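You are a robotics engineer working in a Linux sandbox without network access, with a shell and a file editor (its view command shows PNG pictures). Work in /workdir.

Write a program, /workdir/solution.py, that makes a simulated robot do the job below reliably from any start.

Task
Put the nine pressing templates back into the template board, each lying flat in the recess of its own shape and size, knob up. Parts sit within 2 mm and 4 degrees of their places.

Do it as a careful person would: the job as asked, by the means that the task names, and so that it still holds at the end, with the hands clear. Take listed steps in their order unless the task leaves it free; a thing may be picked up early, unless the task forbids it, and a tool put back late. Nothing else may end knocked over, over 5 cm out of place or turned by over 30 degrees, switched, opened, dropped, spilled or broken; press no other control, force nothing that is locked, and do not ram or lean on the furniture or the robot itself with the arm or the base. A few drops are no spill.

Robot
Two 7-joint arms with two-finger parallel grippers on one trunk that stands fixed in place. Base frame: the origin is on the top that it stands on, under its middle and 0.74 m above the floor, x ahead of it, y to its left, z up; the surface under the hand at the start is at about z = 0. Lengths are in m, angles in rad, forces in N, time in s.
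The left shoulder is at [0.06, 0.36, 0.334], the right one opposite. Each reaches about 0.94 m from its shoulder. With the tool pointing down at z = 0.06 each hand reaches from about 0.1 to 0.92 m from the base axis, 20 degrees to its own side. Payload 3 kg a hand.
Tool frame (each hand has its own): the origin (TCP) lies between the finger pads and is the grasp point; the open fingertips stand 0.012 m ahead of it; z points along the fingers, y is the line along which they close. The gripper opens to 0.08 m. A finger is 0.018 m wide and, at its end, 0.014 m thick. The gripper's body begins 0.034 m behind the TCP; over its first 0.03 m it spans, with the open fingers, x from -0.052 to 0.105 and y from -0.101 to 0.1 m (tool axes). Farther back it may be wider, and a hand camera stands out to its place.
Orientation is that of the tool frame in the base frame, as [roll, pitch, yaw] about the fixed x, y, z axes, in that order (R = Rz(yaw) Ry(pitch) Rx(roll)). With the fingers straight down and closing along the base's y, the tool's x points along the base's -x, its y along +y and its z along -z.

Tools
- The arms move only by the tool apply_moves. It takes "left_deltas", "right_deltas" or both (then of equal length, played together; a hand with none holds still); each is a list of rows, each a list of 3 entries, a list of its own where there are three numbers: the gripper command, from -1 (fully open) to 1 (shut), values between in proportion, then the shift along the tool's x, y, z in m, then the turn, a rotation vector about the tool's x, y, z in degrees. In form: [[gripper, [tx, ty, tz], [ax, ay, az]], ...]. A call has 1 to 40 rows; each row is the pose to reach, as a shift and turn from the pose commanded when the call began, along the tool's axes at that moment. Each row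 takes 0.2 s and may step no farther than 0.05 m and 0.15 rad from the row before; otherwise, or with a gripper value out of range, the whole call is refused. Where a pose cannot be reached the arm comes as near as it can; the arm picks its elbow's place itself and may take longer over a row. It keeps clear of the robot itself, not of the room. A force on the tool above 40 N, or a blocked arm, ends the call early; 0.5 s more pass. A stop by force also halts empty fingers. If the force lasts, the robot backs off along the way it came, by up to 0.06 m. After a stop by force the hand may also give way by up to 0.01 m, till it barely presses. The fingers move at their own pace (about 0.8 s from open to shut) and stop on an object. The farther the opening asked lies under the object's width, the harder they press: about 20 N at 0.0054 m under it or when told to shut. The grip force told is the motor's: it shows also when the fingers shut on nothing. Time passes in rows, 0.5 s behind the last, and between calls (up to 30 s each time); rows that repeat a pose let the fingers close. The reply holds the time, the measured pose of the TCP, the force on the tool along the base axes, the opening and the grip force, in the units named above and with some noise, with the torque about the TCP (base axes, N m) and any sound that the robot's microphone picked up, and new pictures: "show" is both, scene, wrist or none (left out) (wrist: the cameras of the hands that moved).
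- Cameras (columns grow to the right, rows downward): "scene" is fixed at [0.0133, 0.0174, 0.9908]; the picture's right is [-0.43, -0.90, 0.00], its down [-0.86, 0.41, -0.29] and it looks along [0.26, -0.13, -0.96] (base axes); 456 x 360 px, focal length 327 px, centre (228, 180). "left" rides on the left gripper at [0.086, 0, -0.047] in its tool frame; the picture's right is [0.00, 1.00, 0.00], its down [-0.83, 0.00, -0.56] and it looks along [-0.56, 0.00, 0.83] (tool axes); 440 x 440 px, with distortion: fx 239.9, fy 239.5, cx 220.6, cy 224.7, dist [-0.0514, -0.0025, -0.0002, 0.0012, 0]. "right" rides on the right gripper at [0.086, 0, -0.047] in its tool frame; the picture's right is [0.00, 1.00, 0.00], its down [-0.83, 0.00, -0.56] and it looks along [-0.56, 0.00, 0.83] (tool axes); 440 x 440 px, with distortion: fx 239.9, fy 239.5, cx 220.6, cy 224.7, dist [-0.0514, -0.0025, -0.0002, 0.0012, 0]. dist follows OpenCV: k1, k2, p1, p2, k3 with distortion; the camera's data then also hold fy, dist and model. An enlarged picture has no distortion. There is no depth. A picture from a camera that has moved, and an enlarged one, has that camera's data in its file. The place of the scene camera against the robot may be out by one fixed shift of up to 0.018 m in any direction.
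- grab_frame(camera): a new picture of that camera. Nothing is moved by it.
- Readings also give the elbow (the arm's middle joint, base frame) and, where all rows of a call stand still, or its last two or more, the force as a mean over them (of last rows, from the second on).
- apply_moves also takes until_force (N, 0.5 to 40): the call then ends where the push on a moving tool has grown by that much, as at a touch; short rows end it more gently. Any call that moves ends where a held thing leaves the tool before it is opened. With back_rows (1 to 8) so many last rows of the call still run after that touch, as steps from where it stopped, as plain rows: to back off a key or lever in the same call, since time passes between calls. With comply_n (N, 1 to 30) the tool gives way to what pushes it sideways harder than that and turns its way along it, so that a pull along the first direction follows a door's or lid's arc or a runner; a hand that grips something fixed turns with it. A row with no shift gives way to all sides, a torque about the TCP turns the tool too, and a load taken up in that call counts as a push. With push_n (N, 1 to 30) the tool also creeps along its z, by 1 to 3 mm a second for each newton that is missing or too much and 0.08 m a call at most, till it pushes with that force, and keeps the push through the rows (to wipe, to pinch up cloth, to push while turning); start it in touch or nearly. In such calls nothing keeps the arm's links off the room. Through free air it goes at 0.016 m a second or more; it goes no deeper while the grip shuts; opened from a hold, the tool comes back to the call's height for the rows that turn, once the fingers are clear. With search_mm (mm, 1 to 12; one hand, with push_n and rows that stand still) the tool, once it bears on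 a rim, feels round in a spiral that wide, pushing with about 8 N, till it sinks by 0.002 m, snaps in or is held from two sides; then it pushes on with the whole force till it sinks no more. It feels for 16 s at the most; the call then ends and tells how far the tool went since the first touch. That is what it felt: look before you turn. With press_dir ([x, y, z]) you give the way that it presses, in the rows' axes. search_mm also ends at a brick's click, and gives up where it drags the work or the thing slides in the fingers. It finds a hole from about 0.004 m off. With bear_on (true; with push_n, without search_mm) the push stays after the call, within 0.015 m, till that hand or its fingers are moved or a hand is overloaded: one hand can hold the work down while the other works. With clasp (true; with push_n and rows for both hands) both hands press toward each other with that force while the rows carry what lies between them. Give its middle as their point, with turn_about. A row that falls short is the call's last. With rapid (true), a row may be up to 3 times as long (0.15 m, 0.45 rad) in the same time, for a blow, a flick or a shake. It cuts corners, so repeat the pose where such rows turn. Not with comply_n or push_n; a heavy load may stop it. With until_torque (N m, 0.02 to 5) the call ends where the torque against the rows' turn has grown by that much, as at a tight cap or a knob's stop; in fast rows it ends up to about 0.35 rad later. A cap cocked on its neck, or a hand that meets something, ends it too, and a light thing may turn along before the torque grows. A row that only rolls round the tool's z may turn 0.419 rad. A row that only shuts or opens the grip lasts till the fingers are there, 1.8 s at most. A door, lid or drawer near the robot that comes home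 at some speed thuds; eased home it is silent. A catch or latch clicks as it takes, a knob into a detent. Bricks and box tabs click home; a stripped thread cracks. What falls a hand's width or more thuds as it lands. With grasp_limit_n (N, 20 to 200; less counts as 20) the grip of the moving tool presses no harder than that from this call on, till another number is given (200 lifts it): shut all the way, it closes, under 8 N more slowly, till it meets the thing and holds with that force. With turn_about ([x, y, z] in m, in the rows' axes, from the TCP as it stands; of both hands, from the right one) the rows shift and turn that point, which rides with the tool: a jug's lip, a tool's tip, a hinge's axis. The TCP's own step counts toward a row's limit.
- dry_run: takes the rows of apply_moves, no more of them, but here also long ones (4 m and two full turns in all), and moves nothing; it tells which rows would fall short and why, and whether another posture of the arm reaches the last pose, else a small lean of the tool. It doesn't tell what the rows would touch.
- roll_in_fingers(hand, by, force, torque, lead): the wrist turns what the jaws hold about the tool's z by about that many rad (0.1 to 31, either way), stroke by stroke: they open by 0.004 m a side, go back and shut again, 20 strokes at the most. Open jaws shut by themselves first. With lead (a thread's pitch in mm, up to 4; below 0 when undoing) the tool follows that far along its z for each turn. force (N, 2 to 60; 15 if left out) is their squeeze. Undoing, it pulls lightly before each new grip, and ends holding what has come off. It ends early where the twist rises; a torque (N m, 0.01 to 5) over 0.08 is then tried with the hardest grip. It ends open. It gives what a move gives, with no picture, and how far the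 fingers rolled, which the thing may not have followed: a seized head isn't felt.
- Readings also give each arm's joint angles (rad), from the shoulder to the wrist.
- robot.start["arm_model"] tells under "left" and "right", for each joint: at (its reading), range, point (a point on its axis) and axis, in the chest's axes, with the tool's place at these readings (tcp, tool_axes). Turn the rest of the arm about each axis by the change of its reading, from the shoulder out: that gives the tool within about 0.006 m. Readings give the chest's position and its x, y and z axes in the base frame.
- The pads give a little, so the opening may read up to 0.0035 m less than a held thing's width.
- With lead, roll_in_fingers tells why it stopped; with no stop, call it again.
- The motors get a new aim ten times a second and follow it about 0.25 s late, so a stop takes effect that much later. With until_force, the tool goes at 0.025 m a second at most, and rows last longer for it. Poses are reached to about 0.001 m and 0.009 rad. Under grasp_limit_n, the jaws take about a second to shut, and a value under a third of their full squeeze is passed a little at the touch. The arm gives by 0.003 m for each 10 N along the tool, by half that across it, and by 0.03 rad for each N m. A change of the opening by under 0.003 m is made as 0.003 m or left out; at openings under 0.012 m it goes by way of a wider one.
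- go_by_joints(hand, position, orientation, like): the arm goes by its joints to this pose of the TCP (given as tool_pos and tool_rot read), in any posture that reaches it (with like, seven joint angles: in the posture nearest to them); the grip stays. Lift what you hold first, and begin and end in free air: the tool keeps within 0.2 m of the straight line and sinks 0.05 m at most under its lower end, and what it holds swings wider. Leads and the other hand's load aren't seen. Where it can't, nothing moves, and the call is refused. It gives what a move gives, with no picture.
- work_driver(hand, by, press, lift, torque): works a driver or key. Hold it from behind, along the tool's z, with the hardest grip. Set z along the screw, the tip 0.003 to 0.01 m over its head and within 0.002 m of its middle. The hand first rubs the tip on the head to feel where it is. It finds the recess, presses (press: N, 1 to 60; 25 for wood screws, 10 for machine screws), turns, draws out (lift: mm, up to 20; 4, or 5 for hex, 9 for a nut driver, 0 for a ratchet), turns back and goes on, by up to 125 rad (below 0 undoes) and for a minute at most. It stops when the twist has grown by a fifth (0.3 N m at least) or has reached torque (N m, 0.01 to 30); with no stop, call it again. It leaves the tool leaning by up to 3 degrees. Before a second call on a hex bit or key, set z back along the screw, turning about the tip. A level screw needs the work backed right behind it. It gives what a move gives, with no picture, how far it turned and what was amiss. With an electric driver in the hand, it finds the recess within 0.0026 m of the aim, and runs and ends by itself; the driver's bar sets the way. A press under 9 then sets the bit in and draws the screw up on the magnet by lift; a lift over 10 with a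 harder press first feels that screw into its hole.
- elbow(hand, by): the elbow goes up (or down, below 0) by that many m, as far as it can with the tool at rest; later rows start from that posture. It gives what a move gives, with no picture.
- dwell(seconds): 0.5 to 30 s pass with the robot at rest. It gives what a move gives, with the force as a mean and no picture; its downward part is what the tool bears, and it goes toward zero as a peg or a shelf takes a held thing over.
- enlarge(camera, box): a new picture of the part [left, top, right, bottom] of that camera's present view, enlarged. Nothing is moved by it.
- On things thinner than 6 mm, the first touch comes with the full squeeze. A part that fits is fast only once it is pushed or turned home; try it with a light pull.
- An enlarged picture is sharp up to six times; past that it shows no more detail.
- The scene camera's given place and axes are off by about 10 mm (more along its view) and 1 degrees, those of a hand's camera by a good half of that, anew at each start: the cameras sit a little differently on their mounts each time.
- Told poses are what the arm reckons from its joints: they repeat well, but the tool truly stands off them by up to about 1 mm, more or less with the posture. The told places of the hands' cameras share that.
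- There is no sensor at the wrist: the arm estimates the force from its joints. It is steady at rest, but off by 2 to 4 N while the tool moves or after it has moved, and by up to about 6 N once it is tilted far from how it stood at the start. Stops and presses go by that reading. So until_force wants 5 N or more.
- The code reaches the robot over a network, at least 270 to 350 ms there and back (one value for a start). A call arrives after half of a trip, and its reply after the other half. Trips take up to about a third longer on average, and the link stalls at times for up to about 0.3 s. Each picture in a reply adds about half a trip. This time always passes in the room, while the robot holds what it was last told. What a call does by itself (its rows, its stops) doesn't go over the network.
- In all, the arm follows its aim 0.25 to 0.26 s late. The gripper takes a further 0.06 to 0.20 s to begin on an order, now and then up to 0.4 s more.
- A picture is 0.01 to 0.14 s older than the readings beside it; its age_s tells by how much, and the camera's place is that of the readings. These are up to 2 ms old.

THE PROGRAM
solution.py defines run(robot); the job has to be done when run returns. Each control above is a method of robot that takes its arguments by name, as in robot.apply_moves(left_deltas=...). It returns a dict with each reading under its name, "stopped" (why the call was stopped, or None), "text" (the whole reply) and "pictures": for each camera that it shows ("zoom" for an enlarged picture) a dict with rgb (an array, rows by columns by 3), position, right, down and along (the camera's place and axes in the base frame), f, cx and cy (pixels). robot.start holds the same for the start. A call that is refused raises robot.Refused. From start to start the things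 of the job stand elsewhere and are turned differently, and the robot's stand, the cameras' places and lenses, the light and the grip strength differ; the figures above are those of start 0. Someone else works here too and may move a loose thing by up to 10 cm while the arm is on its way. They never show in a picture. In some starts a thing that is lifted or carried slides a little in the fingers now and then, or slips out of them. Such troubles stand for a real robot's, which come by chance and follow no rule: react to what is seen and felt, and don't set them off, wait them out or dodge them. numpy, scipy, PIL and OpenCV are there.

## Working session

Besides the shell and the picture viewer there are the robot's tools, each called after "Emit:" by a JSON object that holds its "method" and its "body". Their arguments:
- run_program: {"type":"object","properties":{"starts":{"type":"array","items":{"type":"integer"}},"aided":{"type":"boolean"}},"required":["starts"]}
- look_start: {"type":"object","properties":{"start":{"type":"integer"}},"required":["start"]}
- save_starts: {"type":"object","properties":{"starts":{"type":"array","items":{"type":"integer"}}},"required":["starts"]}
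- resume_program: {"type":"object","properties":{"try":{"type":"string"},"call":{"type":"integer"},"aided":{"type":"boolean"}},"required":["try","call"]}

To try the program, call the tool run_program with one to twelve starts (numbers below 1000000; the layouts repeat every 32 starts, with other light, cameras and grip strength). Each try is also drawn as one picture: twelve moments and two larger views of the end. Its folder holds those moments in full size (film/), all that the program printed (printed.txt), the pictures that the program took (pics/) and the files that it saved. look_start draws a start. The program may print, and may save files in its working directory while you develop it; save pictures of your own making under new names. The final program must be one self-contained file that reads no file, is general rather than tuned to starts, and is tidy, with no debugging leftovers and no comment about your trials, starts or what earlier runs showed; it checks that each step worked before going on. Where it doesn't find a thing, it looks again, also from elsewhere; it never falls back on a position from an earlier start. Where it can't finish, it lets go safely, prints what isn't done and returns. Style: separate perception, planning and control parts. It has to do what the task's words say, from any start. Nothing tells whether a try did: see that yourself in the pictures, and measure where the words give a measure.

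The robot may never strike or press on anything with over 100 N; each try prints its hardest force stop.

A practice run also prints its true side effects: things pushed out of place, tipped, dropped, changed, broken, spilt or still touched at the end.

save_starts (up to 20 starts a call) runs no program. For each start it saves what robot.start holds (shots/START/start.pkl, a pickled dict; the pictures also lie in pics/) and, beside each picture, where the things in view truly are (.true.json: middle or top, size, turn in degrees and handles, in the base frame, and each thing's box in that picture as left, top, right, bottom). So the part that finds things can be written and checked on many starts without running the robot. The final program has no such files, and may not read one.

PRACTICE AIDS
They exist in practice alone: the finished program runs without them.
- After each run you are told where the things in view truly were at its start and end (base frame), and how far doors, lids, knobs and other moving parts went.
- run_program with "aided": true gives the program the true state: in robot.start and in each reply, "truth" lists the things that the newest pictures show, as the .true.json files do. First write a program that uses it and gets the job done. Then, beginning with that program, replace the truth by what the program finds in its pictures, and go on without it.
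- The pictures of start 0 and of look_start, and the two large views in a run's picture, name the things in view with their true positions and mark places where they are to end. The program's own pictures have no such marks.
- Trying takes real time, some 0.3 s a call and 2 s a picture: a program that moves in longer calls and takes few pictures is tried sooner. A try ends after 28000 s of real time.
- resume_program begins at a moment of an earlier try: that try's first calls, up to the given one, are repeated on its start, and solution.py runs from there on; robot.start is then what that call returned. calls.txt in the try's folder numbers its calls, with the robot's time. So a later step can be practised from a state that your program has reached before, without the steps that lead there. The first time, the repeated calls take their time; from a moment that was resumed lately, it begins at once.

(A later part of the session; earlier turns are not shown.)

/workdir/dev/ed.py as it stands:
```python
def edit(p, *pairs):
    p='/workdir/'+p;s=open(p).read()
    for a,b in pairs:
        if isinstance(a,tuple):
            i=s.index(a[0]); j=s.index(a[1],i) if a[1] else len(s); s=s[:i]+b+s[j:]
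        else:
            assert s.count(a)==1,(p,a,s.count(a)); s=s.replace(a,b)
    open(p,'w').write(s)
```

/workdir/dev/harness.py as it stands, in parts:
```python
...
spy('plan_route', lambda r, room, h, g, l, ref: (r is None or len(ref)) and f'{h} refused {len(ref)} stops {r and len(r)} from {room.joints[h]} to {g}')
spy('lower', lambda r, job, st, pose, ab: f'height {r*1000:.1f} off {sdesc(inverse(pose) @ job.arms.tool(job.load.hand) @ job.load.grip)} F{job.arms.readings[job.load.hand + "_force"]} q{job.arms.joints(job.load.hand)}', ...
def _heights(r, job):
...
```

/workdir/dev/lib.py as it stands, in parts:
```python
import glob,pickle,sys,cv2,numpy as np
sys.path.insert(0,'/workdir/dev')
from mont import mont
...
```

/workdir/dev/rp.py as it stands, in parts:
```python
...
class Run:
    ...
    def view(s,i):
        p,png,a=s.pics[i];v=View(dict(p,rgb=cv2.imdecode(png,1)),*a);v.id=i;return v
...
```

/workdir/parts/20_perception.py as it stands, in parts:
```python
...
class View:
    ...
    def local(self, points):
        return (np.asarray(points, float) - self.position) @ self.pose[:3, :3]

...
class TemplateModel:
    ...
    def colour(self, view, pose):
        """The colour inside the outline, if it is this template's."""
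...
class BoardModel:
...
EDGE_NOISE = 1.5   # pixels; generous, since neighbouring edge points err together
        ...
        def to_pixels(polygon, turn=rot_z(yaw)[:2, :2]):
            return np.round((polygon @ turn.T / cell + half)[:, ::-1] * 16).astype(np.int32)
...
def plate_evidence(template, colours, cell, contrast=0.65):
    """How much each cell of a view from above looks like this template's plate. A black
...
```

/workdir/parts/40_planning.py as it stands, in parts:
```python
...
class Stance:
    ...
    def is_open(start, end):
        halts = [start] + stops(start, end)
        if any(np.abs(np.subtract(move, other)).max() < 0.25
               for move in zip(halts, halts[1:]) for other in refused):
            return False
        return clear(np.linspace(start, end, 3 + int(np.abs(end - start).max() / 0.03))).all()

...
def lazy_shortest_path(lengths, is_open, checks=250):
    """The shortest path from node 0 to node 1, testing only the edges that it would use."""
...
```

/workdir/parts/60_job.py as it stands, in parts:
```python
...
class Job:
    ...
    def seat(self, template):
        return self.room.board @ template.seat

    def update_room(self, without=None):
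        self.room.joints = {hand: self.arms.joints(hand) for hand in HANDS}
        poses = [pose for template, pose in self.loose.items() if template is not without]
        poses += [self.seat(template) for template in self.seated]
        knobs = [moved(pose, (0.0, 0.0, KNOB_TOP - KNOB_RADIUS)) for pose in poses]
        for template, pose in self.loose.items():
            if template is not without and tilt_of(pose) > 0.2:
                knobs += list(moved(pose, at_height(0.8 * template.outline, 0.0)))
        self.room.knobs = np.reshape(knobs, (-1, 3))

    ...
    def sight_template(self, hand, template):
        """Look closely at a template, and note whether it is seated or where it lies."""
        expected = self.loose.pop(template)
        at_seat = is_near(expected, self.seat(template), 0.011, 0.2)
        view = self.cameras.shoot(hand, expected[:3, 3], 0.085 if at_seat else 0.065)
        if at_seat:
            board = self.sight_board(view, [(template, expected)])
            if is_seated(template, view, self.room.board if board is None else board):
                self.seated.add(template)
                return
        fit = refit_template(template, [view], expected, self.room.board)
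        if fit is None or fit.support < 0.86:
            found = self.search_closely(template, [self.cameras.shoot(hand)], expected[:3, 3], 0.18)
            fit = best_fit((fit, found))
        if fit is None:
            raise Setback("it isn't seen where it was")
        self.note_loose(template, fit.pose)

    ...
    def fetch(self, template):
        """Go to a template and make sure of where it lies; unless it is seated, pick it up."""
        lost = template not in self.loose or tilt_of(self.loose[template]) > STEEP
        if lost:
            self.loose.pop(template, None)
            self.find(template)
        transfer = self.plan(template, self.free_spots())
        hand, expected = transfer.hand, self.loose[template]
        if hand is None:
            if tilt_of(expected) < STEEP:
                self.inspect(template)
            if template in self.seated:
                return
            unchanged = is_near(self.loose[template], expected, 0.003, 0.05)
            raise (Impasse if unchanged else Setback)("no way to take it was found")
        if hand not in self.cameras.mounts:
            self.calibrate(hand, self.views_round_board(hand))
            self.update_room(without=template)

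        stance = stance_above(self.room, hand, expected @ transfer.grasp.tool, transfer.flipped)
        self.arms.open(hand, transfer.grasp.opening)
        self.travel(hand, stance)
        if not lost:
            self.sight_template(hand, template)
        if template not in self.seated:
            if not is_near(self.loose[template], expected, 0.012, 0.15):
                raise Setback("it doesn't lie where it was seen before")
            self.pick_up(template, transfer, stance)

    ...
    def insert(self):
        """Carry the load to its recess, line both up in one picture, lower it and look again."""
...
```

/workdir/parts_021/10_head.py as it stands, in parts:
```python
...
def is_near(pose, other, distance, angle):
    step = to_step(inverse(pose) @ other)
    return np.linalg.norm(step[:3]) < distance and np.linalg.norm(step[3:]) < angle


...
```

```bash
cd /workdir; sed -n 1,400p parts/40_planning.py
```

```text
# ---------------------------------------------------------------------------
# Planning: the arms' kinematics and bulk
# ---------------------------------------------------------------------------

SHOULDERS = {"right": np.array([0.06, -0.36, 0.334]), "left": np.array([0.06, 0.36, 0.334])}
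JOINT_SIGNS = {"right": np.ones(7), "left": np.array([-1.0, 1, -1, 1, -1, 1, -1])}
JOINT_LOW = np.array([-2.862, -1.727, -2.862, 0.5, -2.862, -0.575, -3.647])
JOINT_HIGH = np.array([2.862, 1.727, 2.862, 3.036, 2.862, 3.124, 2.076])
JOINT_MARGIN = 0.04
UPPER_ARM = np.array([0.0825, 0.0, 0.316])
FOREARM = np.array([-0.0825, 0.0, 0.384])
WRIST_TO_TCP = np.array([-0.088, 0.0, 0.207])

# Spheres (x, y, z, radius) about the shoulder, the elbow, the wrist and the TCP.
UPPER_ARM_SPHERES = np.array([(0, 0, 0.11, 0.062), (0, 0, 0.19, 0.062), (0.04, 0, 0.27, 0.062)])
ELBOW_SPHERES = np.array([(0, 0.05, 0, 0.06), (0, -0.05, 0, 0.06), (-0.07, 0, 0.08, 0.062),
                          (-0.0825, 0, 0.16, 0.06)])
WRIST_SPHERES = np.array([(0, side * y, z, r) for side in (-1, 1) for y, z, r in
                          ((0.045, -0.15, 0.05), (0.06, -0.08, 0.045), (0.05, 0, 0.055))])
HAND_SPHERES = np.r_[
    [(0, 0, -0.25, 0.045), (0, 0, -0.19, 0.047), (0, 0, -0.13, 0.047), (0, 0, -0.066, 0.032),
     (0.055, 0, -0.082, 0.018), (0.086, 0, -0.058, 0.022)],
    [(x, side * y, z, r) for side in (-1, 1) for x, y, z, r in
     ((0.045, 0.045, -0.13, 0.028), (0, 0.035, -0.066, 0.032), (0, 0.07, -0.066, 0.032),
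      (0, 0.085, -0.052, 0.019), (-0.04, 0.01, -0.051, 0.013), (-0.04, 0.01, -0.068, 0.013),
      (0.099, 0.012, -0.04, 0.0085))],
    finger_spheres(KNOB_OPENING)]
NO_SPHERES = np.zeros((0, 4))
WRIST_START = len(UPPER_ARM_SPHERES) + len(ELBOW_SPHERES)
HAND_START = WRIST_START + len(WRIST_SPHERES)

# The robot keeps its arms this far from each other and from their feet.
BODY_MARGIN = 0.03
# Upright cylinders (x, y, radius, top, margin): the foot of the camera's post and those of the arms.
COLUMNS = np.array([(0, 0, 0.048, 0.1, 0)]
                   + [(x, y, r, top, BODY_MARGIN) for y in (-0.36, 0.36) for x, r, top in
                      ((0.06, 0.062, 0.38), (0.057, 0.077, 0.09), (0.0, 0.1, 0.07))])
# The post's bracket (middle, half size), and the pole that leans back from it.
BRACKET = np.array([(-0.02, 0.0, 0.102), (0.091, 0.023, 0.005)])
POLE_LEAN, POLE_RADIUS = 0.29, 0.018


def arm_frames(hand, joints):
    """The rotations after each joint, and the places of shoulder, elbow, wrist and TCP."""
    angles = np.asarray(joints) * JOINT_SIGNS[hand]
    turns = [rot_z(angles[..., 0])]
    for k in range(1, 7):
        turns.append(turns[-1] @ (rot_y if k % 2 else rot_z)(angles[..., k]))
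    elbow = SHOULDERS[hand] + turns[2] @ UPPER_ARM
    wrist = elbow + turns[3] @ FOREARM
    tcp = wrist + turns[5] @ WRIST_TO_TCP
    return turns, (np.broadcast_to(SHOULDERS[hand], tcp.shape), elbow, wrist, tcp)


def tool_pose(hand, joints):
    turns, places = arm_frames(hand, joints)
    return make_pose(turns[6], places[3])


def arm_spheres(hand, joints, load=NO_SPHERES):
    """Centres and radii of the spheres of an arm and of what its hand carries."""
    turns, places = arm_frames(hand, joints)
    links = (UPPER_ARM_SPHERES, ELBOW_SPHERES, WRIST_SPHERES, np.r_[HAND_SPHERES, load])
    centres = [place[..., None, :] + spheres[:, :3] @ np.swapaxes(turns[k], -1, -2)
               for k, place, spheres in zip((2, 3, 4, 6), places, links)]
    return np.concatenate(centres, -2), np.concatenate(links)[:, 3]


def shoulder_spheres(hand, joints):
    """Centres of the two ends of the shoulder's housing, whose radius is that of the upper arm."""
    turns, places = arm_frames(hand, joints)
    return places[0][..., None, :] + np.array([[-0.065], [0.065]]) * turns[0][..., None, :, 1]


def within_limits(joints):
    return ((joints > JOINT_LOW + JOINT_MARGIN) & (joints < JOINT_HIGH - JOINT_MARGIN)).all(-1)


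def postures(hand, pose):
    """Joint angles that put the tool at a pose, for a sweep of the last joint."""
    q7 = np.arange(JOINT_LOW[6], JOINT_HIGH[6], 0.025) * JOINT_SIGNS[hand][6]
    flange = pose[:3, :3] @ rot_z(-q7)
    reach = pose[:3, 3] - flange @ WRIST_TO_TCP - SHOULDERS[hand]
    upper, fore = np.linalg.norm(UPPER_ARM), np.linalg.norm(FOREARM)
    with np.errstate(invalid="ignore", divide="ignore"):
        q4 = (np.arccos(((reach ** 2).sum(1) - upper ** 2 - fore ** 2) / (2 * upper * fore))
              + np.arctan2(UPPER_ARM[0], UPPER_ARM[2]) - np.arctan2(FOREARM[0], FOREARM[2]))
        in_forearm = rot_y(-q4) @ UPPER_ARM + FOREARM
        in_flange = np.einsum("nji,nj->ni", flange, reach)
        twist = np.arcsin(-in_flange[:, 1] / in_forearm[:, 0])
    found = []
    for q5 in (twist, np.pi - twist):
        q6 = (np.arctan2(in_forearm[:, 0] * np.cos(q5), in_forearm[:, 2])
              - np.arctan2(in_flange[:, 0], in_flange[:, 2]))
        arm = flange @ rot_y(-q6) @ rot_z(-q5) @ rot_y(-q4)
        for sign in (1, -1):
            found.append(np.c_[np.arctan2(sign * arm[:, 1, 2], sign * arm[:, 0, 2]),
                               sign * np.arccos(np.clip(arm[:, 2, 2], -1, 1)),
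                               np.arctan2(sign * arm[:, 2, 1], -sign * arm[:, 2, 0]),
                               q4, q5, q6, q7])
    middle = (JOINT_LOW + JOINT_HIGH) / 2
    joints = wrapped(np.concatenate(found) * JOINT_SIGNS[hand] - middle) + middle
    return joints[within_limits(joints)]


def dexterity(hand, joints):
    """The least singular value of the arm's Jacobian: zero where the tool loses a way to move."""
    turns, (shoulder, elbow, wrist, tcp) = arm_frames(hand, joints)
    axes = np.stack([turn[..., 1 if k % 2 else 2] for k, turn in enumerate(turns)], -2)
    levers = tcp[..., None, :] - np.stack([shoulder] * 3 + [elbow, wrist, wrist, tcp], -2)
    jacobian = np.concatenate([np.cross(axes, levers), 0.3 * axes], -1)
    return np.linalg.svd(jacobian, compute_uv=False)[..., -1]


def cramping(joints):
    """From 0 to 1, how far the forearm is twisted while the elbow is folded up."""
    return ramp(np.abs(joints[..., 4]), 0.5, 0.9) * ramp(joints[..., 3], 2.72, 2.86)


def is_flipped(joints):
    """Whether the forearm is twisted so far that the wrist bends the other way."""
    return np.abs(joints[..., 4]) > np.pi / 2


def awkwardness(joints):
    """A cost for postures that are twisted, cramped or close to a joint's limit."""
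    margins = np.minimum(joints - JOINT_LOW, JOINT_HIGH - joints)
    return (((1 - ramp(margins, 0.0, 0.3)) ** 2).sum(-1) * 1.2 + 4.0 * cramping(joints)
            + joints ** 2 @ (0.1, 0.02, 0.25, 0.0, 0.25, 0.0, 0.0))


def stand_gaps(points):
    """Distances from points to the nearest fixed part of the robot."""
    x, y, z = np.moveaxis(points, -1, 0)
    across = np.hypot(x[..., None] - COLUMNS[:, 0], y[..., None] - COLUMNS[:, 1]) - COLUMNS[:, 2]
    above = z[..., None] - COLUMNS[:, 3]
    columns = np.where(above > 0, np.hypot(np.maximum(across, 0), above), across) - COLUMNS[:, 4]
    bracket = np.linalg.norm(np.maximum(np.abs(points - BRACKET[0]) - BRACKET[1], 0), axis=-1)
    pole = np.hypot(x + POLE_LEAN * np.maximum(z - BRACKET[0, 2], 0), y) - POLE_RADIUS
    return np.minimum.reduce([columns.min(-1), bracket, pole])


def load_spheres(template, grip):
    """Spheres in the tool frame that hold a template with the pose `grip` in that frame."""
    rim = np.r_[template.outline, (template.outline + np.roll(template.outline, 1, 0)) / 2]
    return at_height(moved(grip, np.r_[at_height(rim * 0.9, 0.004), [KNOB_HEAD]]), 0.008)


# ---------------------------------------------------------------------------
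# Planning: clearances and routes
# ---------------------------------------------------------------------------

# Gaps to: things measured by stereo; the table, the board and the knobs; the robot itself.
LEAST_GAPS = np.array([0.005, 0.002, 0.003])
TRAVEL_GAPS = np.array([0.03, 0.045, 0.025])
EASY_GAPS = np.array([0.05, 0.008, 0.035])
FAIR_DEXTERITY = 0.025


def other_hand(hand):
    return HANDS[1 - HANDS.index(hand)]


class Room:
    """What an arm has to keep clear of."""

    def __init__(self):
        self.joints = {}          # hand -> its arm's joint angles
        self.resting = {}         # hand -> its arm's joint angles while the other arm moves
        self.board = None
        self.knobs = np.zeros((0, 3))
        self.balked = []          # (hand, joint angles) that the robot couldn't work from
        self.limit = np.inf       # the x beyond which there may be a wall
        self.wariness = 0.0       # a further gap to things, for an arm that has met one
        self.measured, self.suspected, self.field = None, None, None
        self.set_heights(np.zeros(ROOM_GRID.shape), ~near_shoulders(ROOM_GRID) * UNSEEN_HEIGHT)

    def set_heights(self, measured, suspected):
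        self.measured, self.suspected = measured, suspected
        solid = np.maximum(measured, suspected)[..., None] > np.arange(0.0, 0.55, ROOM_GRID.cell)
        self.field = (ndimage.distance_transform_edt(~solid) - 0.5) * ROOM_GRID.cell

    def clear_round(self, point):
        """Strike off what was mismeasured or only suspected where a template turns out to lie."""
        distances = np.linalg.norm(ROOM_GRID.points() - point[:2], axis=-1)
        mistaken = (distances < 0.035) & (self.measured > 0) & (self.measured < point[2] + 0.05)
        unfounded = (distances < 0.14) & self.suspected[distances < 0.05].any()
        if mistaken.any() or unfounded.any():
            self.set_heights(self.measured * ~mistaken, self.suspected * ~unfounded)

    def may_hold(self, point):
        """Whether a template can be at a point, which rules out those printed on things."""
        height = ndimage.map_coordinates(self.measured, ROOM_GRID.index([point]).T, order=1)[0]
        return (height < point[2] + 0.06 and point[0] < self.limit and stand_gaps(point) > -0.04
                and not (over_board(self.board, point) and point[2] < BOARD_HEIGHT / 2))

    def distance_to_things(self, points):
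        index = np.concatenate([ROOM_GRID.index(points), points[..., 2:] / ROOM_GRID.cell], -1)
        mapped = ndimage.map_coordinates(self.field, np.moveaxis(index, -1, 0), order=1,
                                         mode="nearest")
        return np.minimum(mapped, self.limit - points[..., 0])

    def distance_to_work(self, points):
        distances = points[..., 2]
        if self.board is not None:
            beyond = moved(inverse(self.board), points)
            beyond[..., :2] = np.abs(beyond[..., :2]) - BOARD_OUTLINE.max(0)
            distances = np.minimum(distances, np.linalg.norm(np.maximum(beyond, 0), axis=-1))
        if len(self.knobs):
            to_knobs = cdist(points.reshape(-1, 3), self.knobs).min(1) - 1.3 * KNOB_RADIUS
            distances = np.minimum(distances, to_knobs.reshape(distances.shape))
        return distances

    def distance_to_other_arm(self, hand, points):
        other = other_hand(hand)
        centres, radii = arm_spheres(other, self.resting[other])
        centres = np.r_[centres, shoulder_spheres(other, self.resting[other])]
        radii = np.r_[radii, radii[0], radii[0]]
        return (cdist(points.reshape(-1, 3), centres) - radii).min(1).reshape(points.shape[:-1])

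    def admits(self, pose, spheres=HAND_SPHERES):
        """Whether there is room for a hand alone."""
        centres = moved(pose, spheres[:, :3])
        distances = (self.distance_to_things(centres), self.distance_to_work(centres),
                     stand_gaps(centres))
        return ((distances - spheres[:, 3]).min(1) >= LEAST_GAPS).all()

    def gaps(self, hand, joints, load=NO_SPHERES):
        """The three gaps for each of many postures."""
        centres, radii = arm_spheres(hand, joints, load)
        robot = self.distance_to_other_arm(hand, centres) - BODY_MARGIN - 0.003
        own = np.concatenate([shoulder_spheres(hand, joints), centres[:, :2]], 1)
        outer = centres[:, WRIST_START:]
        to_own = np.linalg.norm(outer[:, :, None] - own[:, None], axis=-1).min(2) - radii[0]
        to_own[:, :HAND_START - WRIST_START] += 0.04   # the joints' limits keep the forearm off
        robot[:, WRIST_START:] = np.minimum.reduce([robot[:, WRIST_START:], to_own,
                                                    stand_gaps(outer)])
        robot[:, 2:WRIST_START] = np.minimum(robot[:, 2:WRIST_START],
                                             stand_gaps(centres[:, 2:WRIST_START]))
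        distances = (self.distance_to_things(centres), self.distance_to_work(centres), robot)
        return (distances - radii).min(2).T

    def costs(self, hand, joints, load=NO_SPHERES):
        """How bad it is to stand in each of many postures; infinite where there is no room."""
        gaps = self.gaps(hand, joints, load)
        costs = awkwardness(joints) + (1 - ramp(gaps, 0.0, EASY_GAPS)) ** 2 @ (4.0, 1.0, 3.0)
        costs += 2.0 * (1 - ramp(dexterity(hand, joints), 0.0, FAIR_DEXTERITY))
        for balked_hand, balked in self.balked:
            if balked_hand == hand:
                costs += 4.0 * np.exp(-((joints - balked) ** 2).sum(1) / 0.25)
        return np.where((gaps > LEAST_GAPS).all(1), costs, np.inf)


@dataclass
class Stance:
    """A posture from which a hand does something, and what it costs."""
    cost: float
    joints: np.ndarray = None


def cheapest(joints, costs):
    if not len(costs) or np.isinf(costs.min()):
        return Stance(np.inf)
    return Stance(costs.min(), joints[costs.argmin()])


def likely_postures(room, hand, pose):
    """A thinned set of the less awkward postures for a pose."""
    if not room.admits(pose):
        return np.zeros((0, 7))
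    joints = postures(hand, pose)
    joints = joints[np.argsort(awkwardness(joints))]
    chosen = []
    for kind in (joints[~is_flipped(joints)], joints[is_flipped(joints)]):
        ranks = np.unique((np.linspace(0, 1, 26) ** 2 * (len(kind) - 1)).astype(int))
        chosen.append(kind[ranks] if len(kind) else kind)
    return np.concatenate(chosen)


def stance_at(room, hand, pose):
    """The best posture for a pose, with some regard to the way there."""
    joints = likely_postures(room, hand, pose)
    if not len(joints):
        return Stance(np.inf)
    way = np.abs(joints - room.joints[hand]).max(1)
    return cheapest(joints, room.costs(hand, joints) + 0.2 * way)


def drawn_back(pose, height):
    """A tool's pose after it has backed off along its fingers until it is so much higher."""
    return pose @ make_pose(None, (0.0, 0.0, height / min(pose[2, 2], -0.5)))


def stances_above(room, hand, pose):
    """With the wrist not flipped and flipped: the best posture HOVER above a pose from which the
    tool can go straight to it."""
    low = likely_postures(room, hand, pose)
    high = postures(hand, drawn_back(pose, HOVER)) if len(low) else low
    if not len(high):
        return [Stance(np.inf)] * 2
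    apart = cdist(low, high, "chebyshev")
    high = high[(apart + 0.3 * awkwardness(high)).argmin(1)]
    change = np.abs(high - low).max(1)
    costs = (0.6, 0.4) @ room.costs(hand, np.r_[low, high]).reshape(2, -1) + change ** 2
    return [cheapest(high, np.where((change < 0.9) & (is_flipped(high) == flipped), costs, np.inf))
            for flipped in (False, True)]


def stance_above(room, hand, pose, flipped):
    """The best of those postures, with a preference for one way of the wrist."""
    stances = stances_above(room, hand, pose)
    liked, other = stances[int(flipped)], stances[1 - int(flipped)]
    return liked if liked.cost <= other.cost + FLIP_COST else other


def plan_route(room, hand, goal, load, refused):
    """Postures that lead to a goal with a clear, straight way in joint space between each two.
    `refused` holds the (from, to) that the robot wouldn't do; the more of them there are, the
    farther the route keeps from singular postures, if it can."""
    for caution in range(min(len(refused), 3), -1, -1):
        route = search_route(room, hand, goal, load, refused, FAIR_DEXTERITY * caution / 3)
        if route:
            return route
    return None


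def search_route(room, hand, goal, load, refused, least_dexterity):
    ends = np.array([room.joints[hand], goal])
    end_places = arm_frames(hand, ends)[1][3]
    wanted = np.r_[TRAVEL_GAPS + (room.wariness, 0.0, 0.0), least_dexterity]

    def margins(joints):
        return np.c_[room.gaps(hand, joints, load), dexterity(hand, joints)]

    at_ends = margins(ends)
    at_ends -= 0.15 * np.abs(at_ends) + 0.001

    def clear(joints):
        turns, places = arm_frames(hand, joints)
        away = cdist(places[3], end_places) + 0.05 * cdist(joints, ends, "chebyshev")
        needed = (at_ends + 0.12 * np.maximum(away[:, :, None] - 0.05, 0)).min(1)
        return ((margins(joints) >= np.minimum(needed, wanted)).all(1) & (turns[6][:, 2, 2] < -0.3)
                & (cramping(joints) <= max(cramping(ends).max(), 0.3)))

    def is_open(start, end):
        halts = [start] + stops(start, end)
        if any(np.abs(np.subtract(move, other)).max() < 0.25
               for move in zip(halts, halts[1:]) for other in refused):
            return False
        return clear(np.linspace(start, end, 3 + int(np.abs(end - start).max() / 0.03))).all()

    nodes = ends
    random = np.random.default_rng([len(room.balked), len(refused)])
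    for spread in (0.0, 0.1, 0.3, 0.6, 1.0):
        if spread:
            extra = route_samples(hand, ends, spread, random)
            nodes = np.r_[nodes, extra[clear(extra)]]
        path = lazy_shortest_path(cdist(nodes, nodes) + 0.5, lambda a, b: is_open(nodes[a], nodes[b]))
        if path:
            return [stop for a, b in zip(path, path[1:]) for stop in stops(nodes[a], nodes[b])]
    return None


def route_samples(hand, ends, spread, random):
    """Postures near the straight way between two: raised, untwisted, and scattered."""
    samples = []
    for joints in ends:
        reach = tool_pose(hand, joints)[:2, 3] - SHOULDERS[hand][:2]
        facing = JOINT_SIGNS[hand][0] * math.atan2(reach[1], reach[0])
        for twist in (0.0, joints[4]):
            bend = 0.75 * math.cos(twist) ** 3 if math.cos(twist) > 0 else 0.45 * math.cos(twist)
            samples.append(np.array([facing, 0.2 - spread, 0.0, 2.3, twist, bend, joints[6]]))
            samples.append(np.array([facing, 0.35, 0.0, 2.5 - spread, twist, 0.45, joints[6]]))
    for joints in np.linspace(*ends, 7):
        for height in np.array([0.4, 1.0]) * spread ** 0.5 * 0.35:
            higher = postures(hand, raised(tool_pose(hand, joints), height))
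            samples += list(higher[np.argsort(np.linalg.norm(higher - joints, axis=1))[:1]])
    seeds = np.r_[ends, np.reshape(samples, (-1, 7))]
    scattered = seeds[random.integers(len(seeds), size=40)] + random.normal(0, spread, (40, 7))
    samples = np.r_[seeds[2:], scattered]
    return samples[within_limits(samples)]


def lazy_shortest_path(lengths, is_open, checks=250):
    """The shortest path from node 0 to node 1, testing only the edges that it would use."""
    tested = set()
    while len(tested) < checks:
        distances, before = dijkstra(lengths, indices=0, return_predecessors=True)
        if np.isinf(distances[1]):
            break
        path = [1]
        while path[0] != 0:
            path.insert(0, before[path[0]])
        for a, b in zip(path, path[1:]):
            if (a, b) not in tested:
                tested.add((a, b))
                if not is_open(a, b):
                    lengths[a, b] = lengths[b, a] = np.inf
```

```bash
cd /workdir; sed -n 401,700p parts/40_planning.py
```

```text
                    break
        else:
            return path
    return None


def stops(start, end):
    """A straight way in joint space, cut into pieces over which the tool swings little."""
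    pieces = math.ceil((np.abs(end - start) / (1.1, 0.9, 1.1, 1.1, 1.6, 1.4, 2.8)).max() + 1e-9)
    return list(np.linspace(start, end, pieces + 1)[1:])


# ---------------------------------------------------------------------------
# Planning: viewpoints, grasps and transfers
# ---------------------------------------------------------------------------

HOVER = 0.065
GRASP_HEIGHT = 0.0215
FINGERS_DOWN = np.diag([-1.0, 1.0, -1.0])
GRASP_YAWS = np.arange(36) * 2 * np.pi / 36
# Ways to take a knob: (lean about the closing line, offsets along the tool's x and z, cost).
GRASP_STYLES = ((0.0, 0.0, 0.0, 0.0), (0.25, 0.0, 0.0, 0.8), (-0.2, 0.0, 0.0, 1.2))
# Ways that do for getting a template out of a corner, but not for putting it into its recess.
CORNER_STYLES = ((0.5, -0.002, 0.0, 2.0), (0.85, 0.0, -0.003, 2.0), (-0.36, 0.004, -0.002, 2.5),
                 (1.0, 0.002, -0.005, 3.0), (-0.48, 0.005, -0.005, 4.0))
HAND_COSTS = {"right": 0.0, "left": 1.0}
REGRASP_COST = 2.0
FLIP_COST = 3.0   # flipping the wrist swings a load high and wide


def camera_pose(position, target, roll):
    """A camera at a position that looks at a target, rolled about its line of sight."""
    along = np.subtract(target, position) / np.linalg.norm(np.subtract(target, position))
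    down = rot_z(roll)[:, 0]
    right = np.cross(down, along) / np.linalg.norm(np.cross(down, along))
    return make_pose(np.c_[right, np.cross(along, right), along], position)


def viewing_stance(room, hand, target, offset, rolls=GRASP_YAWS[::2]):
    """The best posture in which a hand's camera looks at a target from about a given offset."""
    outward = np.r_[target[:2] - SHOULDERS[hand][:2], 0.0]
    outward /= np.linalg.norm(outward)
    best = Stance(np.inf)
    for shift, rise in ((0, 0), (-0.07, 0), (0.07, 0), (0, 0.08), (-0.15, 0.04), (0.14, 0.08),
                        (-0.26, 0.08), (-0.4, 0.12)):
        detour = 12 * math.hypot(shift, rise)
        if detour < best.cost:
            position = target + offset + shift * outward + (0.0, 0.0, rise)
            for roll in rolls:
                pose = camera_pose(position, target, roll) @ inverse(HAND_CAMERA)
                stance = stance_at(room, hand, pose)
                if stance.cost + detour < best.cost:
                    best = Stance(stance.cost + detour, stance.joints)
    return best


def parking_stance(room, hand):
    """A posture high up and turned outward, out of the other arm's way."""
    turn = rot_z(math.copysign(0.55, SHOULDERS[hand][1]))
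    return stance_at(room, hand, make_pose(turn @ FINGERS_DOWN,
                                           SHOULDERS[hand] + turn @ (0.38, 0.0, 0.11)))


def grasp_pose(yaw, style):
    """The tool's pose in a template's frame."""
    lean, across, along, _ = style
    return (make_pose(rot_z(yaw) @ FINGERS_DOWN @ rot_y(lean), (0.0, 0.0, GRASP_HEIGHT))
            @ make_pose(None, (across, 0.0, along)))


def grasp_costs(room, hand, pose, style):
    """Entry [wrist flipped, grasp yaw]: the cost of taking or leaving a template at a pose."""
    costs = [[stance.cost for stance in stances_above(room, hand, pose @ grasp_pose(yaw, style))]
             for yaw in GRASP_YAWS]
    return np.transpose(costs) + (style[-1] + HAND_COSTS[hand]) / 2


def on_arrival(costs):
    """Grasp costs for a hand that comes with its wrist one way and may have to flip it."""
    return np.minimum(costs, costs[::-1] + FLIP_COST)


@dataclass
class Grasp:
    """Where the tool goes in a template's frame, and what the fingers close on."""
    tool: np.ndarray
    cost: float = 0.0
    hold: tuple = KNOB_HEAD           # the point that comes to lie midway between the fingers
    width: float = 2 * KNOB_RADIUS
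    opening: float = KNOB_OPENING     # of the fingers as they come

    def grip(self):
        """The template's pose in the tool frame once the fingers have closed. They centre what
        they hold, and they square a plate that they pinch by its faces."""
        grip = inverse(self.tool)
        normal = grip[:3, 2]
        if abs(normal[1]) > 0.7:
            grip = make_pose(turn_toward(normal, (0.0, np.sign(normal[1]), 0.0))) @ grip
        return make_pose(None, (0.0, -moved(grip, self.hold)[1], 0.0)) @ grip


@dataclass
class Transfer:
    """How to take a template, and where to leave it: at `spot` on the table, else in its seat."""
    cost: float
    hand: str = None
    grasp: Grasp = None
    flipped: bool = False
    spot: np.ndarray = None


def plan_transfer(room, pose, seat, spots):
    """The best way to bring a template to its seat, or to a spot from which that is easier."""
    best, picks = Transfer(np.inf), []
    for style, hand in itertools.product(GRASP_STYLES + CORNER_STYLES, HANDS):
        if style[-1] + HAND_COSTS[hand] >= best.cost:
            continue
        pick = grasp_costs(room, hand, pose, style)
        if np.isfinite(pick).any():
            picks.append((hand, style, pick))
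        if np.isfinite(pick).any() and style in GRASP_STYLES:
            total = pick + on_arrival(grasp_costs(room, hand, seat, style))
            flipped, yaw = np.unravel_index(total.argmin(), total.shape)
            if total.min() < best.cost:
                grasp = Grasp(grasp_pose(GRASP_YAWS[yaw], style))
                best = Transfer(total.min(), hand, grasp, flipped)
    picks.sort(key=lambda option: option[2].min())
    if picks and picks[0][2].min() + REGRASP_COST + 1.0 < best.cost:
        best = min(best, plan_regrasp(room, picks[:2], seat, spots), key=lambda way: way.cost)
    return best


def plan_regrasp(room, picks, seat, spots):
    """The best first step of a transfer in two, by way of one of the spots."""
    def by_turn(first, second):
        """Entry [turn, wrist, yaw]: one grasp at two places, the second turned by whole steps."""
        second = on_arrival(second)
        return np.array([first + np.roll(second, -turn, 1) for turn in range(len(GRASP_YAWS))])

    upright = GRASP_STYLES[0]
    places = {hand: grasp_costs(room, hand, seat, upright) for hand in HANDS}
    finisher = min(HANDS, key=lambda hand: places[hand].min())
    best = Transfer(np.inf)
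    for spot in spots:
        again = grasp_costs(room, finisher, spot, upright)
        rest = by_turn(places[finisher], again).min((1, 2), keepdims=True)
        for hand, style, pick in picks:
            if rest.min() + pick.min() + REGRASP_COST < best.cost:
                same = hand == finisher and style == upright
                leave = again if same else grasp_costs(room, hand, spot, style)
                total = by_turn(pick, leave) + rest + REGRASP_COST
                turn, flipped, yaw = np.unravel_index(total.argmin(), total.shape)
                if total.min() < best.cost:
                    best = Transfer(total.min(), hand, Grasp(grasp_pose(GRASP_YAWS[yaw], style)),
                                    flipped, spot @ make_pose(rot_z(GRASP_YAWS[turn])))
    return best


# ---------------------------------------------------------------------------
# Planning: fetching out a template that has toppled, leans on something or is hemmed in
# ---------------------------------------------------------------------------

LEVEL = 0.05           # the tilt up to which a template counts as lying flat
STEEP = 0.5            # from this tilt on it takes views from all sides to tell how it lies
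TOPPLED = 1.0          # the tilt from which a template counts as toppled
RIGHTING_TILT = 0.87   # let go at this tilt or less, a template falls onto its underside
SIDE_TILT = 2.2        # let go at this tilt, it comes to lie on its side
STEEPEST_LEAN = 1.15
PLATE_GRASP_COST = 2.0   # a template held by its plate may topple again as it is let go
PLAIN_STYLES = GRASP_STYLES + CORNER_STYLES[:3]
STEEP_STYLES = ((-0.85, 0.0, -0.003, 3.0), (-1.0, -0.002, -0.005, 4.0))
# Points of a finger's pad, along the tool's x and z.
PAD_POINTS = Grid.around((0.0, 0.0015), (0.009, 0.0105), 0.003).points().reshape(-1, 2)


def pinch_place(template, axes):
    """The point of a plate at which the fingers get a good hold and stay clear of the knob.
    The rows of `axes` are the tool's x and z in the plate's plane."""
    places = Grid.around((0.0, 0.0), 0.04, 0.002).points().reshape(-1, 2)
    points, normals = border_samples(template.outline, 0.01)
    on_plate = ((places[:, None] + PAD_POINTS) @ axes @ normals.T < (points * normals).sum(1))
    to_knob = np.hypot(np.maximum(np.abs(places[:, 0]) - FINGER_WIDTH / 2, 0.0),
                       np.maximum(-places[:, 1] - FINGERTIP, 0.0))
    scores = (np.minimum(on_plate.all(-1).mean(1), 0.5) - 3 * np.abs(places[:, 0])
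              - 5 * places[:, 1] - (to_knob < KNOB_RADIUS + 0.003))
    return np.r_[places[scores.argmax()] @ axes, PLATE_THICKNESS / 2]


def face_grasps(template, pose):
    """Grasps that pinch the two faces of a toppled template's plate."""
    facing, overhang = rot_z(math.atan2(pose[1, 2], pose[0, 2])), tilt_of(pose) - np.pi / 2
    for side, (lean, _, _, cost) in itertools.product((-1, 1), PLAIN_STYLES):
        def rotation(roll, turn=rot_z(side * np.pi / 2) @ FINGERS_DOWN @ rot_y(lean)):
            return pose[:3, :3].T @ facing @ rot_y(roll) @ turn

        place = pinch_place(template, rotation(overhang)[:2, ::2].T)
        for slack in np.arange(0.0, 0.7, 0.15):
            roll = overhang - math.copysign(slack, overhang)
            yield Grasp(make_pose(rotation(roll), place), PLATE_GRASP_COST + cost + 6 * slack,
                        place, PLATE_THICKNESS)


def spans(template):
    """(Middle, direction, width) of the ways across a plate from an edge to what lies opposite."""
    for start, end in zip(template.outline, np.roll(template.outline, -1, 0)):
        length = math.dist(start, end)
        along = (end - start) / length
        outward = np.array([along[1], -along[0]])
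        depths = (start - template.outline) @ outward
        width = depths.max()
        opposite = template.outline[depths > width - 0.0005].mean(0)
        if 0.003 < (opposite - start) @ along < length - 0.003 and width < FULL_OPENING - 0.014:
            yield (np.r_[opposite + outward * width / 2, PLATE_THICKNESS / 2], np.r_[outward, 0.0],
                   width)


def edge_grasps(template, pose):
    """Grasps across the plate of a template that is toppled or stands on its knob."""
    bulk, down = np.r_[template.plate_corners(), KNOB_POINTS], -pose[2, :3]
    for (middle, across, width), side in itertools.product(spans(template), (-1, 1)):
        if abs(across @ down) > 0.45:
            continue
        x_axis = np.cross(side * across, down) / np.linalg.norm(np.cross(across, down))
        rotation = np.c_[x_axis, side * across, np.cross(x_axis, side * across)]
        for lean, _, _, cost in PLAIN_STYLES:
            tool = make_pose(rotation @ rot_y(lean), middle)
            fits = moved(inverse(tool), bulk)[:, 2].min() > 0.004 - PALM
            if fits and tilt_of(tool) > 0.15:   # the slant sets the way that it is to be turned
                yield Grasp(tool, PLATE_GRASP_COST + cost + 0.5, middle, width,
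                            min(width + 0.022, FULL_OPENING))


def lying_knob_grasps(template, pose):
    """Grasps of a toppled template's knob, which a narrow plate leaves free."""
    facing = rot_z(math.atan2(-pose[1, 2], -pose[0, 2]))
    floor = moved(pose, template.plate_corners())[:, 2].min()
    for lean, cost in ((0.4, 0.0), (0.25, 0.5)):
        if tilt_of(pose) - lean < 1.6:
            tool = make_pose(facing @ FINGERS_DOWN @ rot_y(-lean), moved(pose, KNOB_HEAD))
            lowest = moved(tool, (FINGER_WIDTH / 2, 0.0, FINGERTIP))[2]
            yield Grasp(inverse(pose) @ drawn_back(tool, max(floor + 0.001 - lowest, 0.0)), cost)


def cornered_grasps(pose):
    """Grasps of an upright template's knob: steep ones, and wide ones that draw the knob in."""
    for style in GRASP_STYLES + CORNER_STYLES + STEEP_STYLES:
        for tool in (grasp_pose(yaw, style) for yaw in GRASP_YAWS[::2]):
            if style not in GRASP_STYLES:
                yield Grasp(tool, style[-1])
            for aside in (-0.028, 0.028) if tilt_of(pose) < LEVEL else ():
                yield Grasp(tool @ make_pose(None, (0.0, aside, 0.0)), style[-1] + 3.0,
                            opening=FULL_OPENING)


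def release_pose(template, grip):
    """The cost and the pose, over the origin, of letting a held template go: as level and as low
    as the hand allows, or else on its side."""
    upright = make_pose(FINGERS_DOWN) @ grip
    bulk, held = np.r_[template.plate_corners(), KNOB_POINTS], tilt_of(upright)
    options = []
    for tilt in np.minimum(np.r_[np.linspace(0.0, RIGHTING_TILT, 5), SIDE_TILT], held):
        if held - tilt < STEEPEST_LEAN:
            pose = make_pose(turn_toward(upright[:3, 2], (0.0, 0.0, 1.0), tilt) @ upright[:3, :3])
            hand = moved(pose @ inverse(grip), HAND_SPHERES[:, :3])[:, 2] - HAND_SPHERES[:, 3]
            lowest = moved(pose, bulk)[:, 2].min()
            fall = max(lowest + 0.005 - hand.min(), 0.0)
            options.append((1.5 * tilt + 100 * fall + 3.0 * (tilt > TOPPLED),
                            raised(pose, fall - lowest)))
    return min(options, key=lambda option: option[0])


def plan_release(room, hand, template, grip, spots):
    """The best pose over one of the spots in which to let a held template go, if there is one."""
    pose, flipped = release_pose(template, grip)[1], is_flipped(room.joints[hand])
    poses = [spot @ make_pose(rot_z(yaw)) @ pose for spot in spots for yaw in GRASP_YAWS[::3]]
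    costs = [stance_above(room, hand, pose @ inverse(grip), flipped).cost for pose in poses]
    return poses[np.argmin(costs)] if np.isfinite(costs).any() else None


def plan_rescue(room, template, pose, spots):
    """The best way to take a template anyhow and leave it on a spot, if possible knob up."""
    grasps = cornered_grasps(pose)
    if tilt_of(pose) > TOPPLED:
        grasps = itertools.chain(*(kind(template, pose)
                                   for kind in (lying_knob_grasps, face_grasps, edge_grasps)))
    picks = []
    for grasp in grasps:
        if room.admits(pose @ grasp.tool, finger_spheres(grasp.opening)):
            cost = grasp.cost + release_pose(template, grasp.grip())[0]
            picks += [Transfer(cost + stance.cost + HAND_COSTS[hand], hand, grasp, flipped)
                      for hand in HANDS for flipped, stance in
                      enumerate(stances_above(room, hand, pose @ grasp.tool))
                      if stance.joints is not None]
    for pick in sorted(picks, key=lambda pick: pick.cost)[:8]:
        pick.spot = plan_release(room, pick.hand, template, pick.grasp.grip(), spots)
        if pick.spot is not None:
            return pick
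    return Transfer(np.inf)
```

```bash
cd /workdir; cp -r parts parts_023; cd dev; cat > /tmp/e.py <<'E'
import sys; sys.path.insert(0,'/workdir/dev')
from ed import edit
edit('parts/60_job.py',
("""        if not lost:
            self.sight_template(hand, template)""","""        if not lost or self.is_at_seat(template, expected):
            self.sight_template(hand, template)"""),
("""        at_seat = is_near(expected, self.seat(template), 0.011, 0.2)
""","""        at_seat = self.is_at_seat(template, expected)
"""),
("""    def update_room(self, without=None):""","""    def is_at_seat(self, template, pose):
        """Whether a template with this pose may be lying in its recess."""
        return is_near(pose, self.seat(template), 0.011, 0.2)

    def update_room(self, without=None):"""))
E
python3 /tmp/e.py; cd ..; awk 'length>100{print FILENAME":"FNR": "$0}' parts/*.py
```

```text
parts/20_perception.py:60:         return cls(np.asarray(centre[:2]) - reach, cell, tuple(int(2 * r / cell) + 1 for r in reach))
parts/20_perception.py:328:                 weights = (1 + (errors / max(0.8, 0.3 * reach * scale)) ** 2) ** -2 / EDGE_NOISE ** 2
parts/20_perception.py:375:         cv2.fillConvexPoly(canvas, to_pixels(template.outline + template.seat[:2, 3]), -2.0, shift=4)
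parts/20_perception.py:417:     return sorted(showing, key=lambda view: np.linalg.norm(view.position - point) / view.focal)[:count]
parts/20_perception.py:431:         likeness, shown = likeness + plate_evidence(template, colours, grid.cell) * in_view, shown + in_view
parts/20_perception.py:456:         if (score > 0.3 and len(tried) < 12 and any(model.colour(view, guess) is not None for view in near)
parts/40_planning.py:36: # Upright cylinders (x, y, radius, top, margin): the foot of the camera's post and those of the arms.
parts/40_planning.py:360:         path = lazy_shortest_path(cdist(nodes, nodes) + 0.5, lambda a, b: is_open(nodes[a], nodes[b]))
parts/50_control.py:154:         middle = np.clip(local[:2] * scale + (lens["cx"], lens["cy"]), half, size - half).astype(int)  File "/tmp/e.py", line 10
    ("""    def update_room(self, without=None):""","""    def is_at_seat(self, template, pose):
                                                    ^^^^^^^^^^^^^^^^^^^^^^^^^^^^^^^^^^^^^^^^^^^^
SyntaxError: invalid syntax. Perhaps you forgot a comma?
```

```bash
cd /workdir/dev; cat > /tmp/e.py <<'E'
import sys; sys.path.insert(0,'/workdir/dev')
from ed import edit
edit('parts/60_job.py',
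("""        if not lost:
            self.sight_template(hand, template)""","""        if not lost or self.is_at_seat(template, expected):
            self.sight_template(hand, template)"""),
("""        at_seat = is_near(expected, self.seat(template), 0.011, 0.2)
""","""        at_seat = self.is_at_seat(template, expected)
"""),
("    def update_room(self, without=None):",'''    def is_at_seat(self, template, pose):
        """Whether a template with this pose may be lying in its recess."""
        return is_near(pose, self.seat(template), 0.011, 0.2)

    def update_room(self, without=None):'''))
edit('parts/20_perception.py',
("""        return cls(np.asarray(centre[:2]) - reach, cell, tuple(int(2 * r / cell) + 1 for r in reach))
""","""        shape = tuple(int(2 * half / cell) + 1 for half in reach)
        return cls(np.asarray(centre[:2]) - reach, cell, shape)
"""),
("""                weights = (1 + (errors / max(0.8, 0.3 * reach * scale)) ** 2) ** -2 / EDGE_NOISE ** 2
""","""                tolerated = max(0.8, 0.3 * reach * scale)
                weights = (1 + (errors / tolerated) ** 2) ** -2 / EDGE_NOISE ** 2
"""),
("""        cv2.fillConvexPoly(canvas, to_pixels(template.outline + template.seat[:2, 3]), -2.0, shift=4)
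""","""        recess = template.outline + template.seat[:2, 3]
        cv2.fillConvexPoly(canvas, to_pixels(recess), -2.0, shift=4)
"""),
("""    return sorted(showing, key=lambda view: np.linalg.norm(view.position - point) / view.focal)[:count]
""","""    showing.sort(key=lambda view: np.linalg.norm(view.position - point) / view.focal)
    return showing[:count]
"""),
("""        likeness, shown = likeness + plate_evidence(template, colours, grid.cell) * in_view, shown + in_view
""","""        likeness = likeness + plate_evidence(template, colours, grid.cell) * in_view
        shown = shown + in_view
"""),
("""        if (score > 0.3 and len(tried) < 12 and any(model.colour(view, guess) is not None for view in near)
                and not""","""        if (score > 0.3 and len(tried) < 12
                and any(model.colour(view, guess) is not None for view in near)
                and not"""))
edit('parts/40_planning.py',
("# Upright cylinders (x, y, radius, top, margin): the foot of the camera's post and those of the arms.","# Upright cylinders (x, y, radius, top, margin): the feet of the camera's post and of the arms."),
("""        path = lazy_shortest_path(cdist(nodes, nodes) + 0.5, lambda a, b: is_open(nodes[a], nodes[b]))
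""","""        path = lazy_shortest_path(cdist(nodes, nodes) + 0.5,
                                  lambda a, b: is_open(nodes[a], nodes[b]))
"""))
edit('parts/50_control.py',
("""        middle = np.clip(local[:2] * scale + (lens["cx"], lens["cy"]), half, size - half).astype(int)
""","""        pixel = local[:2] * scale + (lens["cx"], lens["cy"])
        middle = np.clip(pixel, half, size - half).astype(int)
"""))
E
python3 /tmp/e.py; cd ..; awk 'length>100{print FILENAME":"FNR": "$0}' parts/*.py; sed -i "s/^spy('lower', lambda r, job, st, pose, ab:/spy('lower', lambda r, job, st, pose, ab:/" dev/harness.py; sh dev/build.sh
```

```text
2657 solution.py
```

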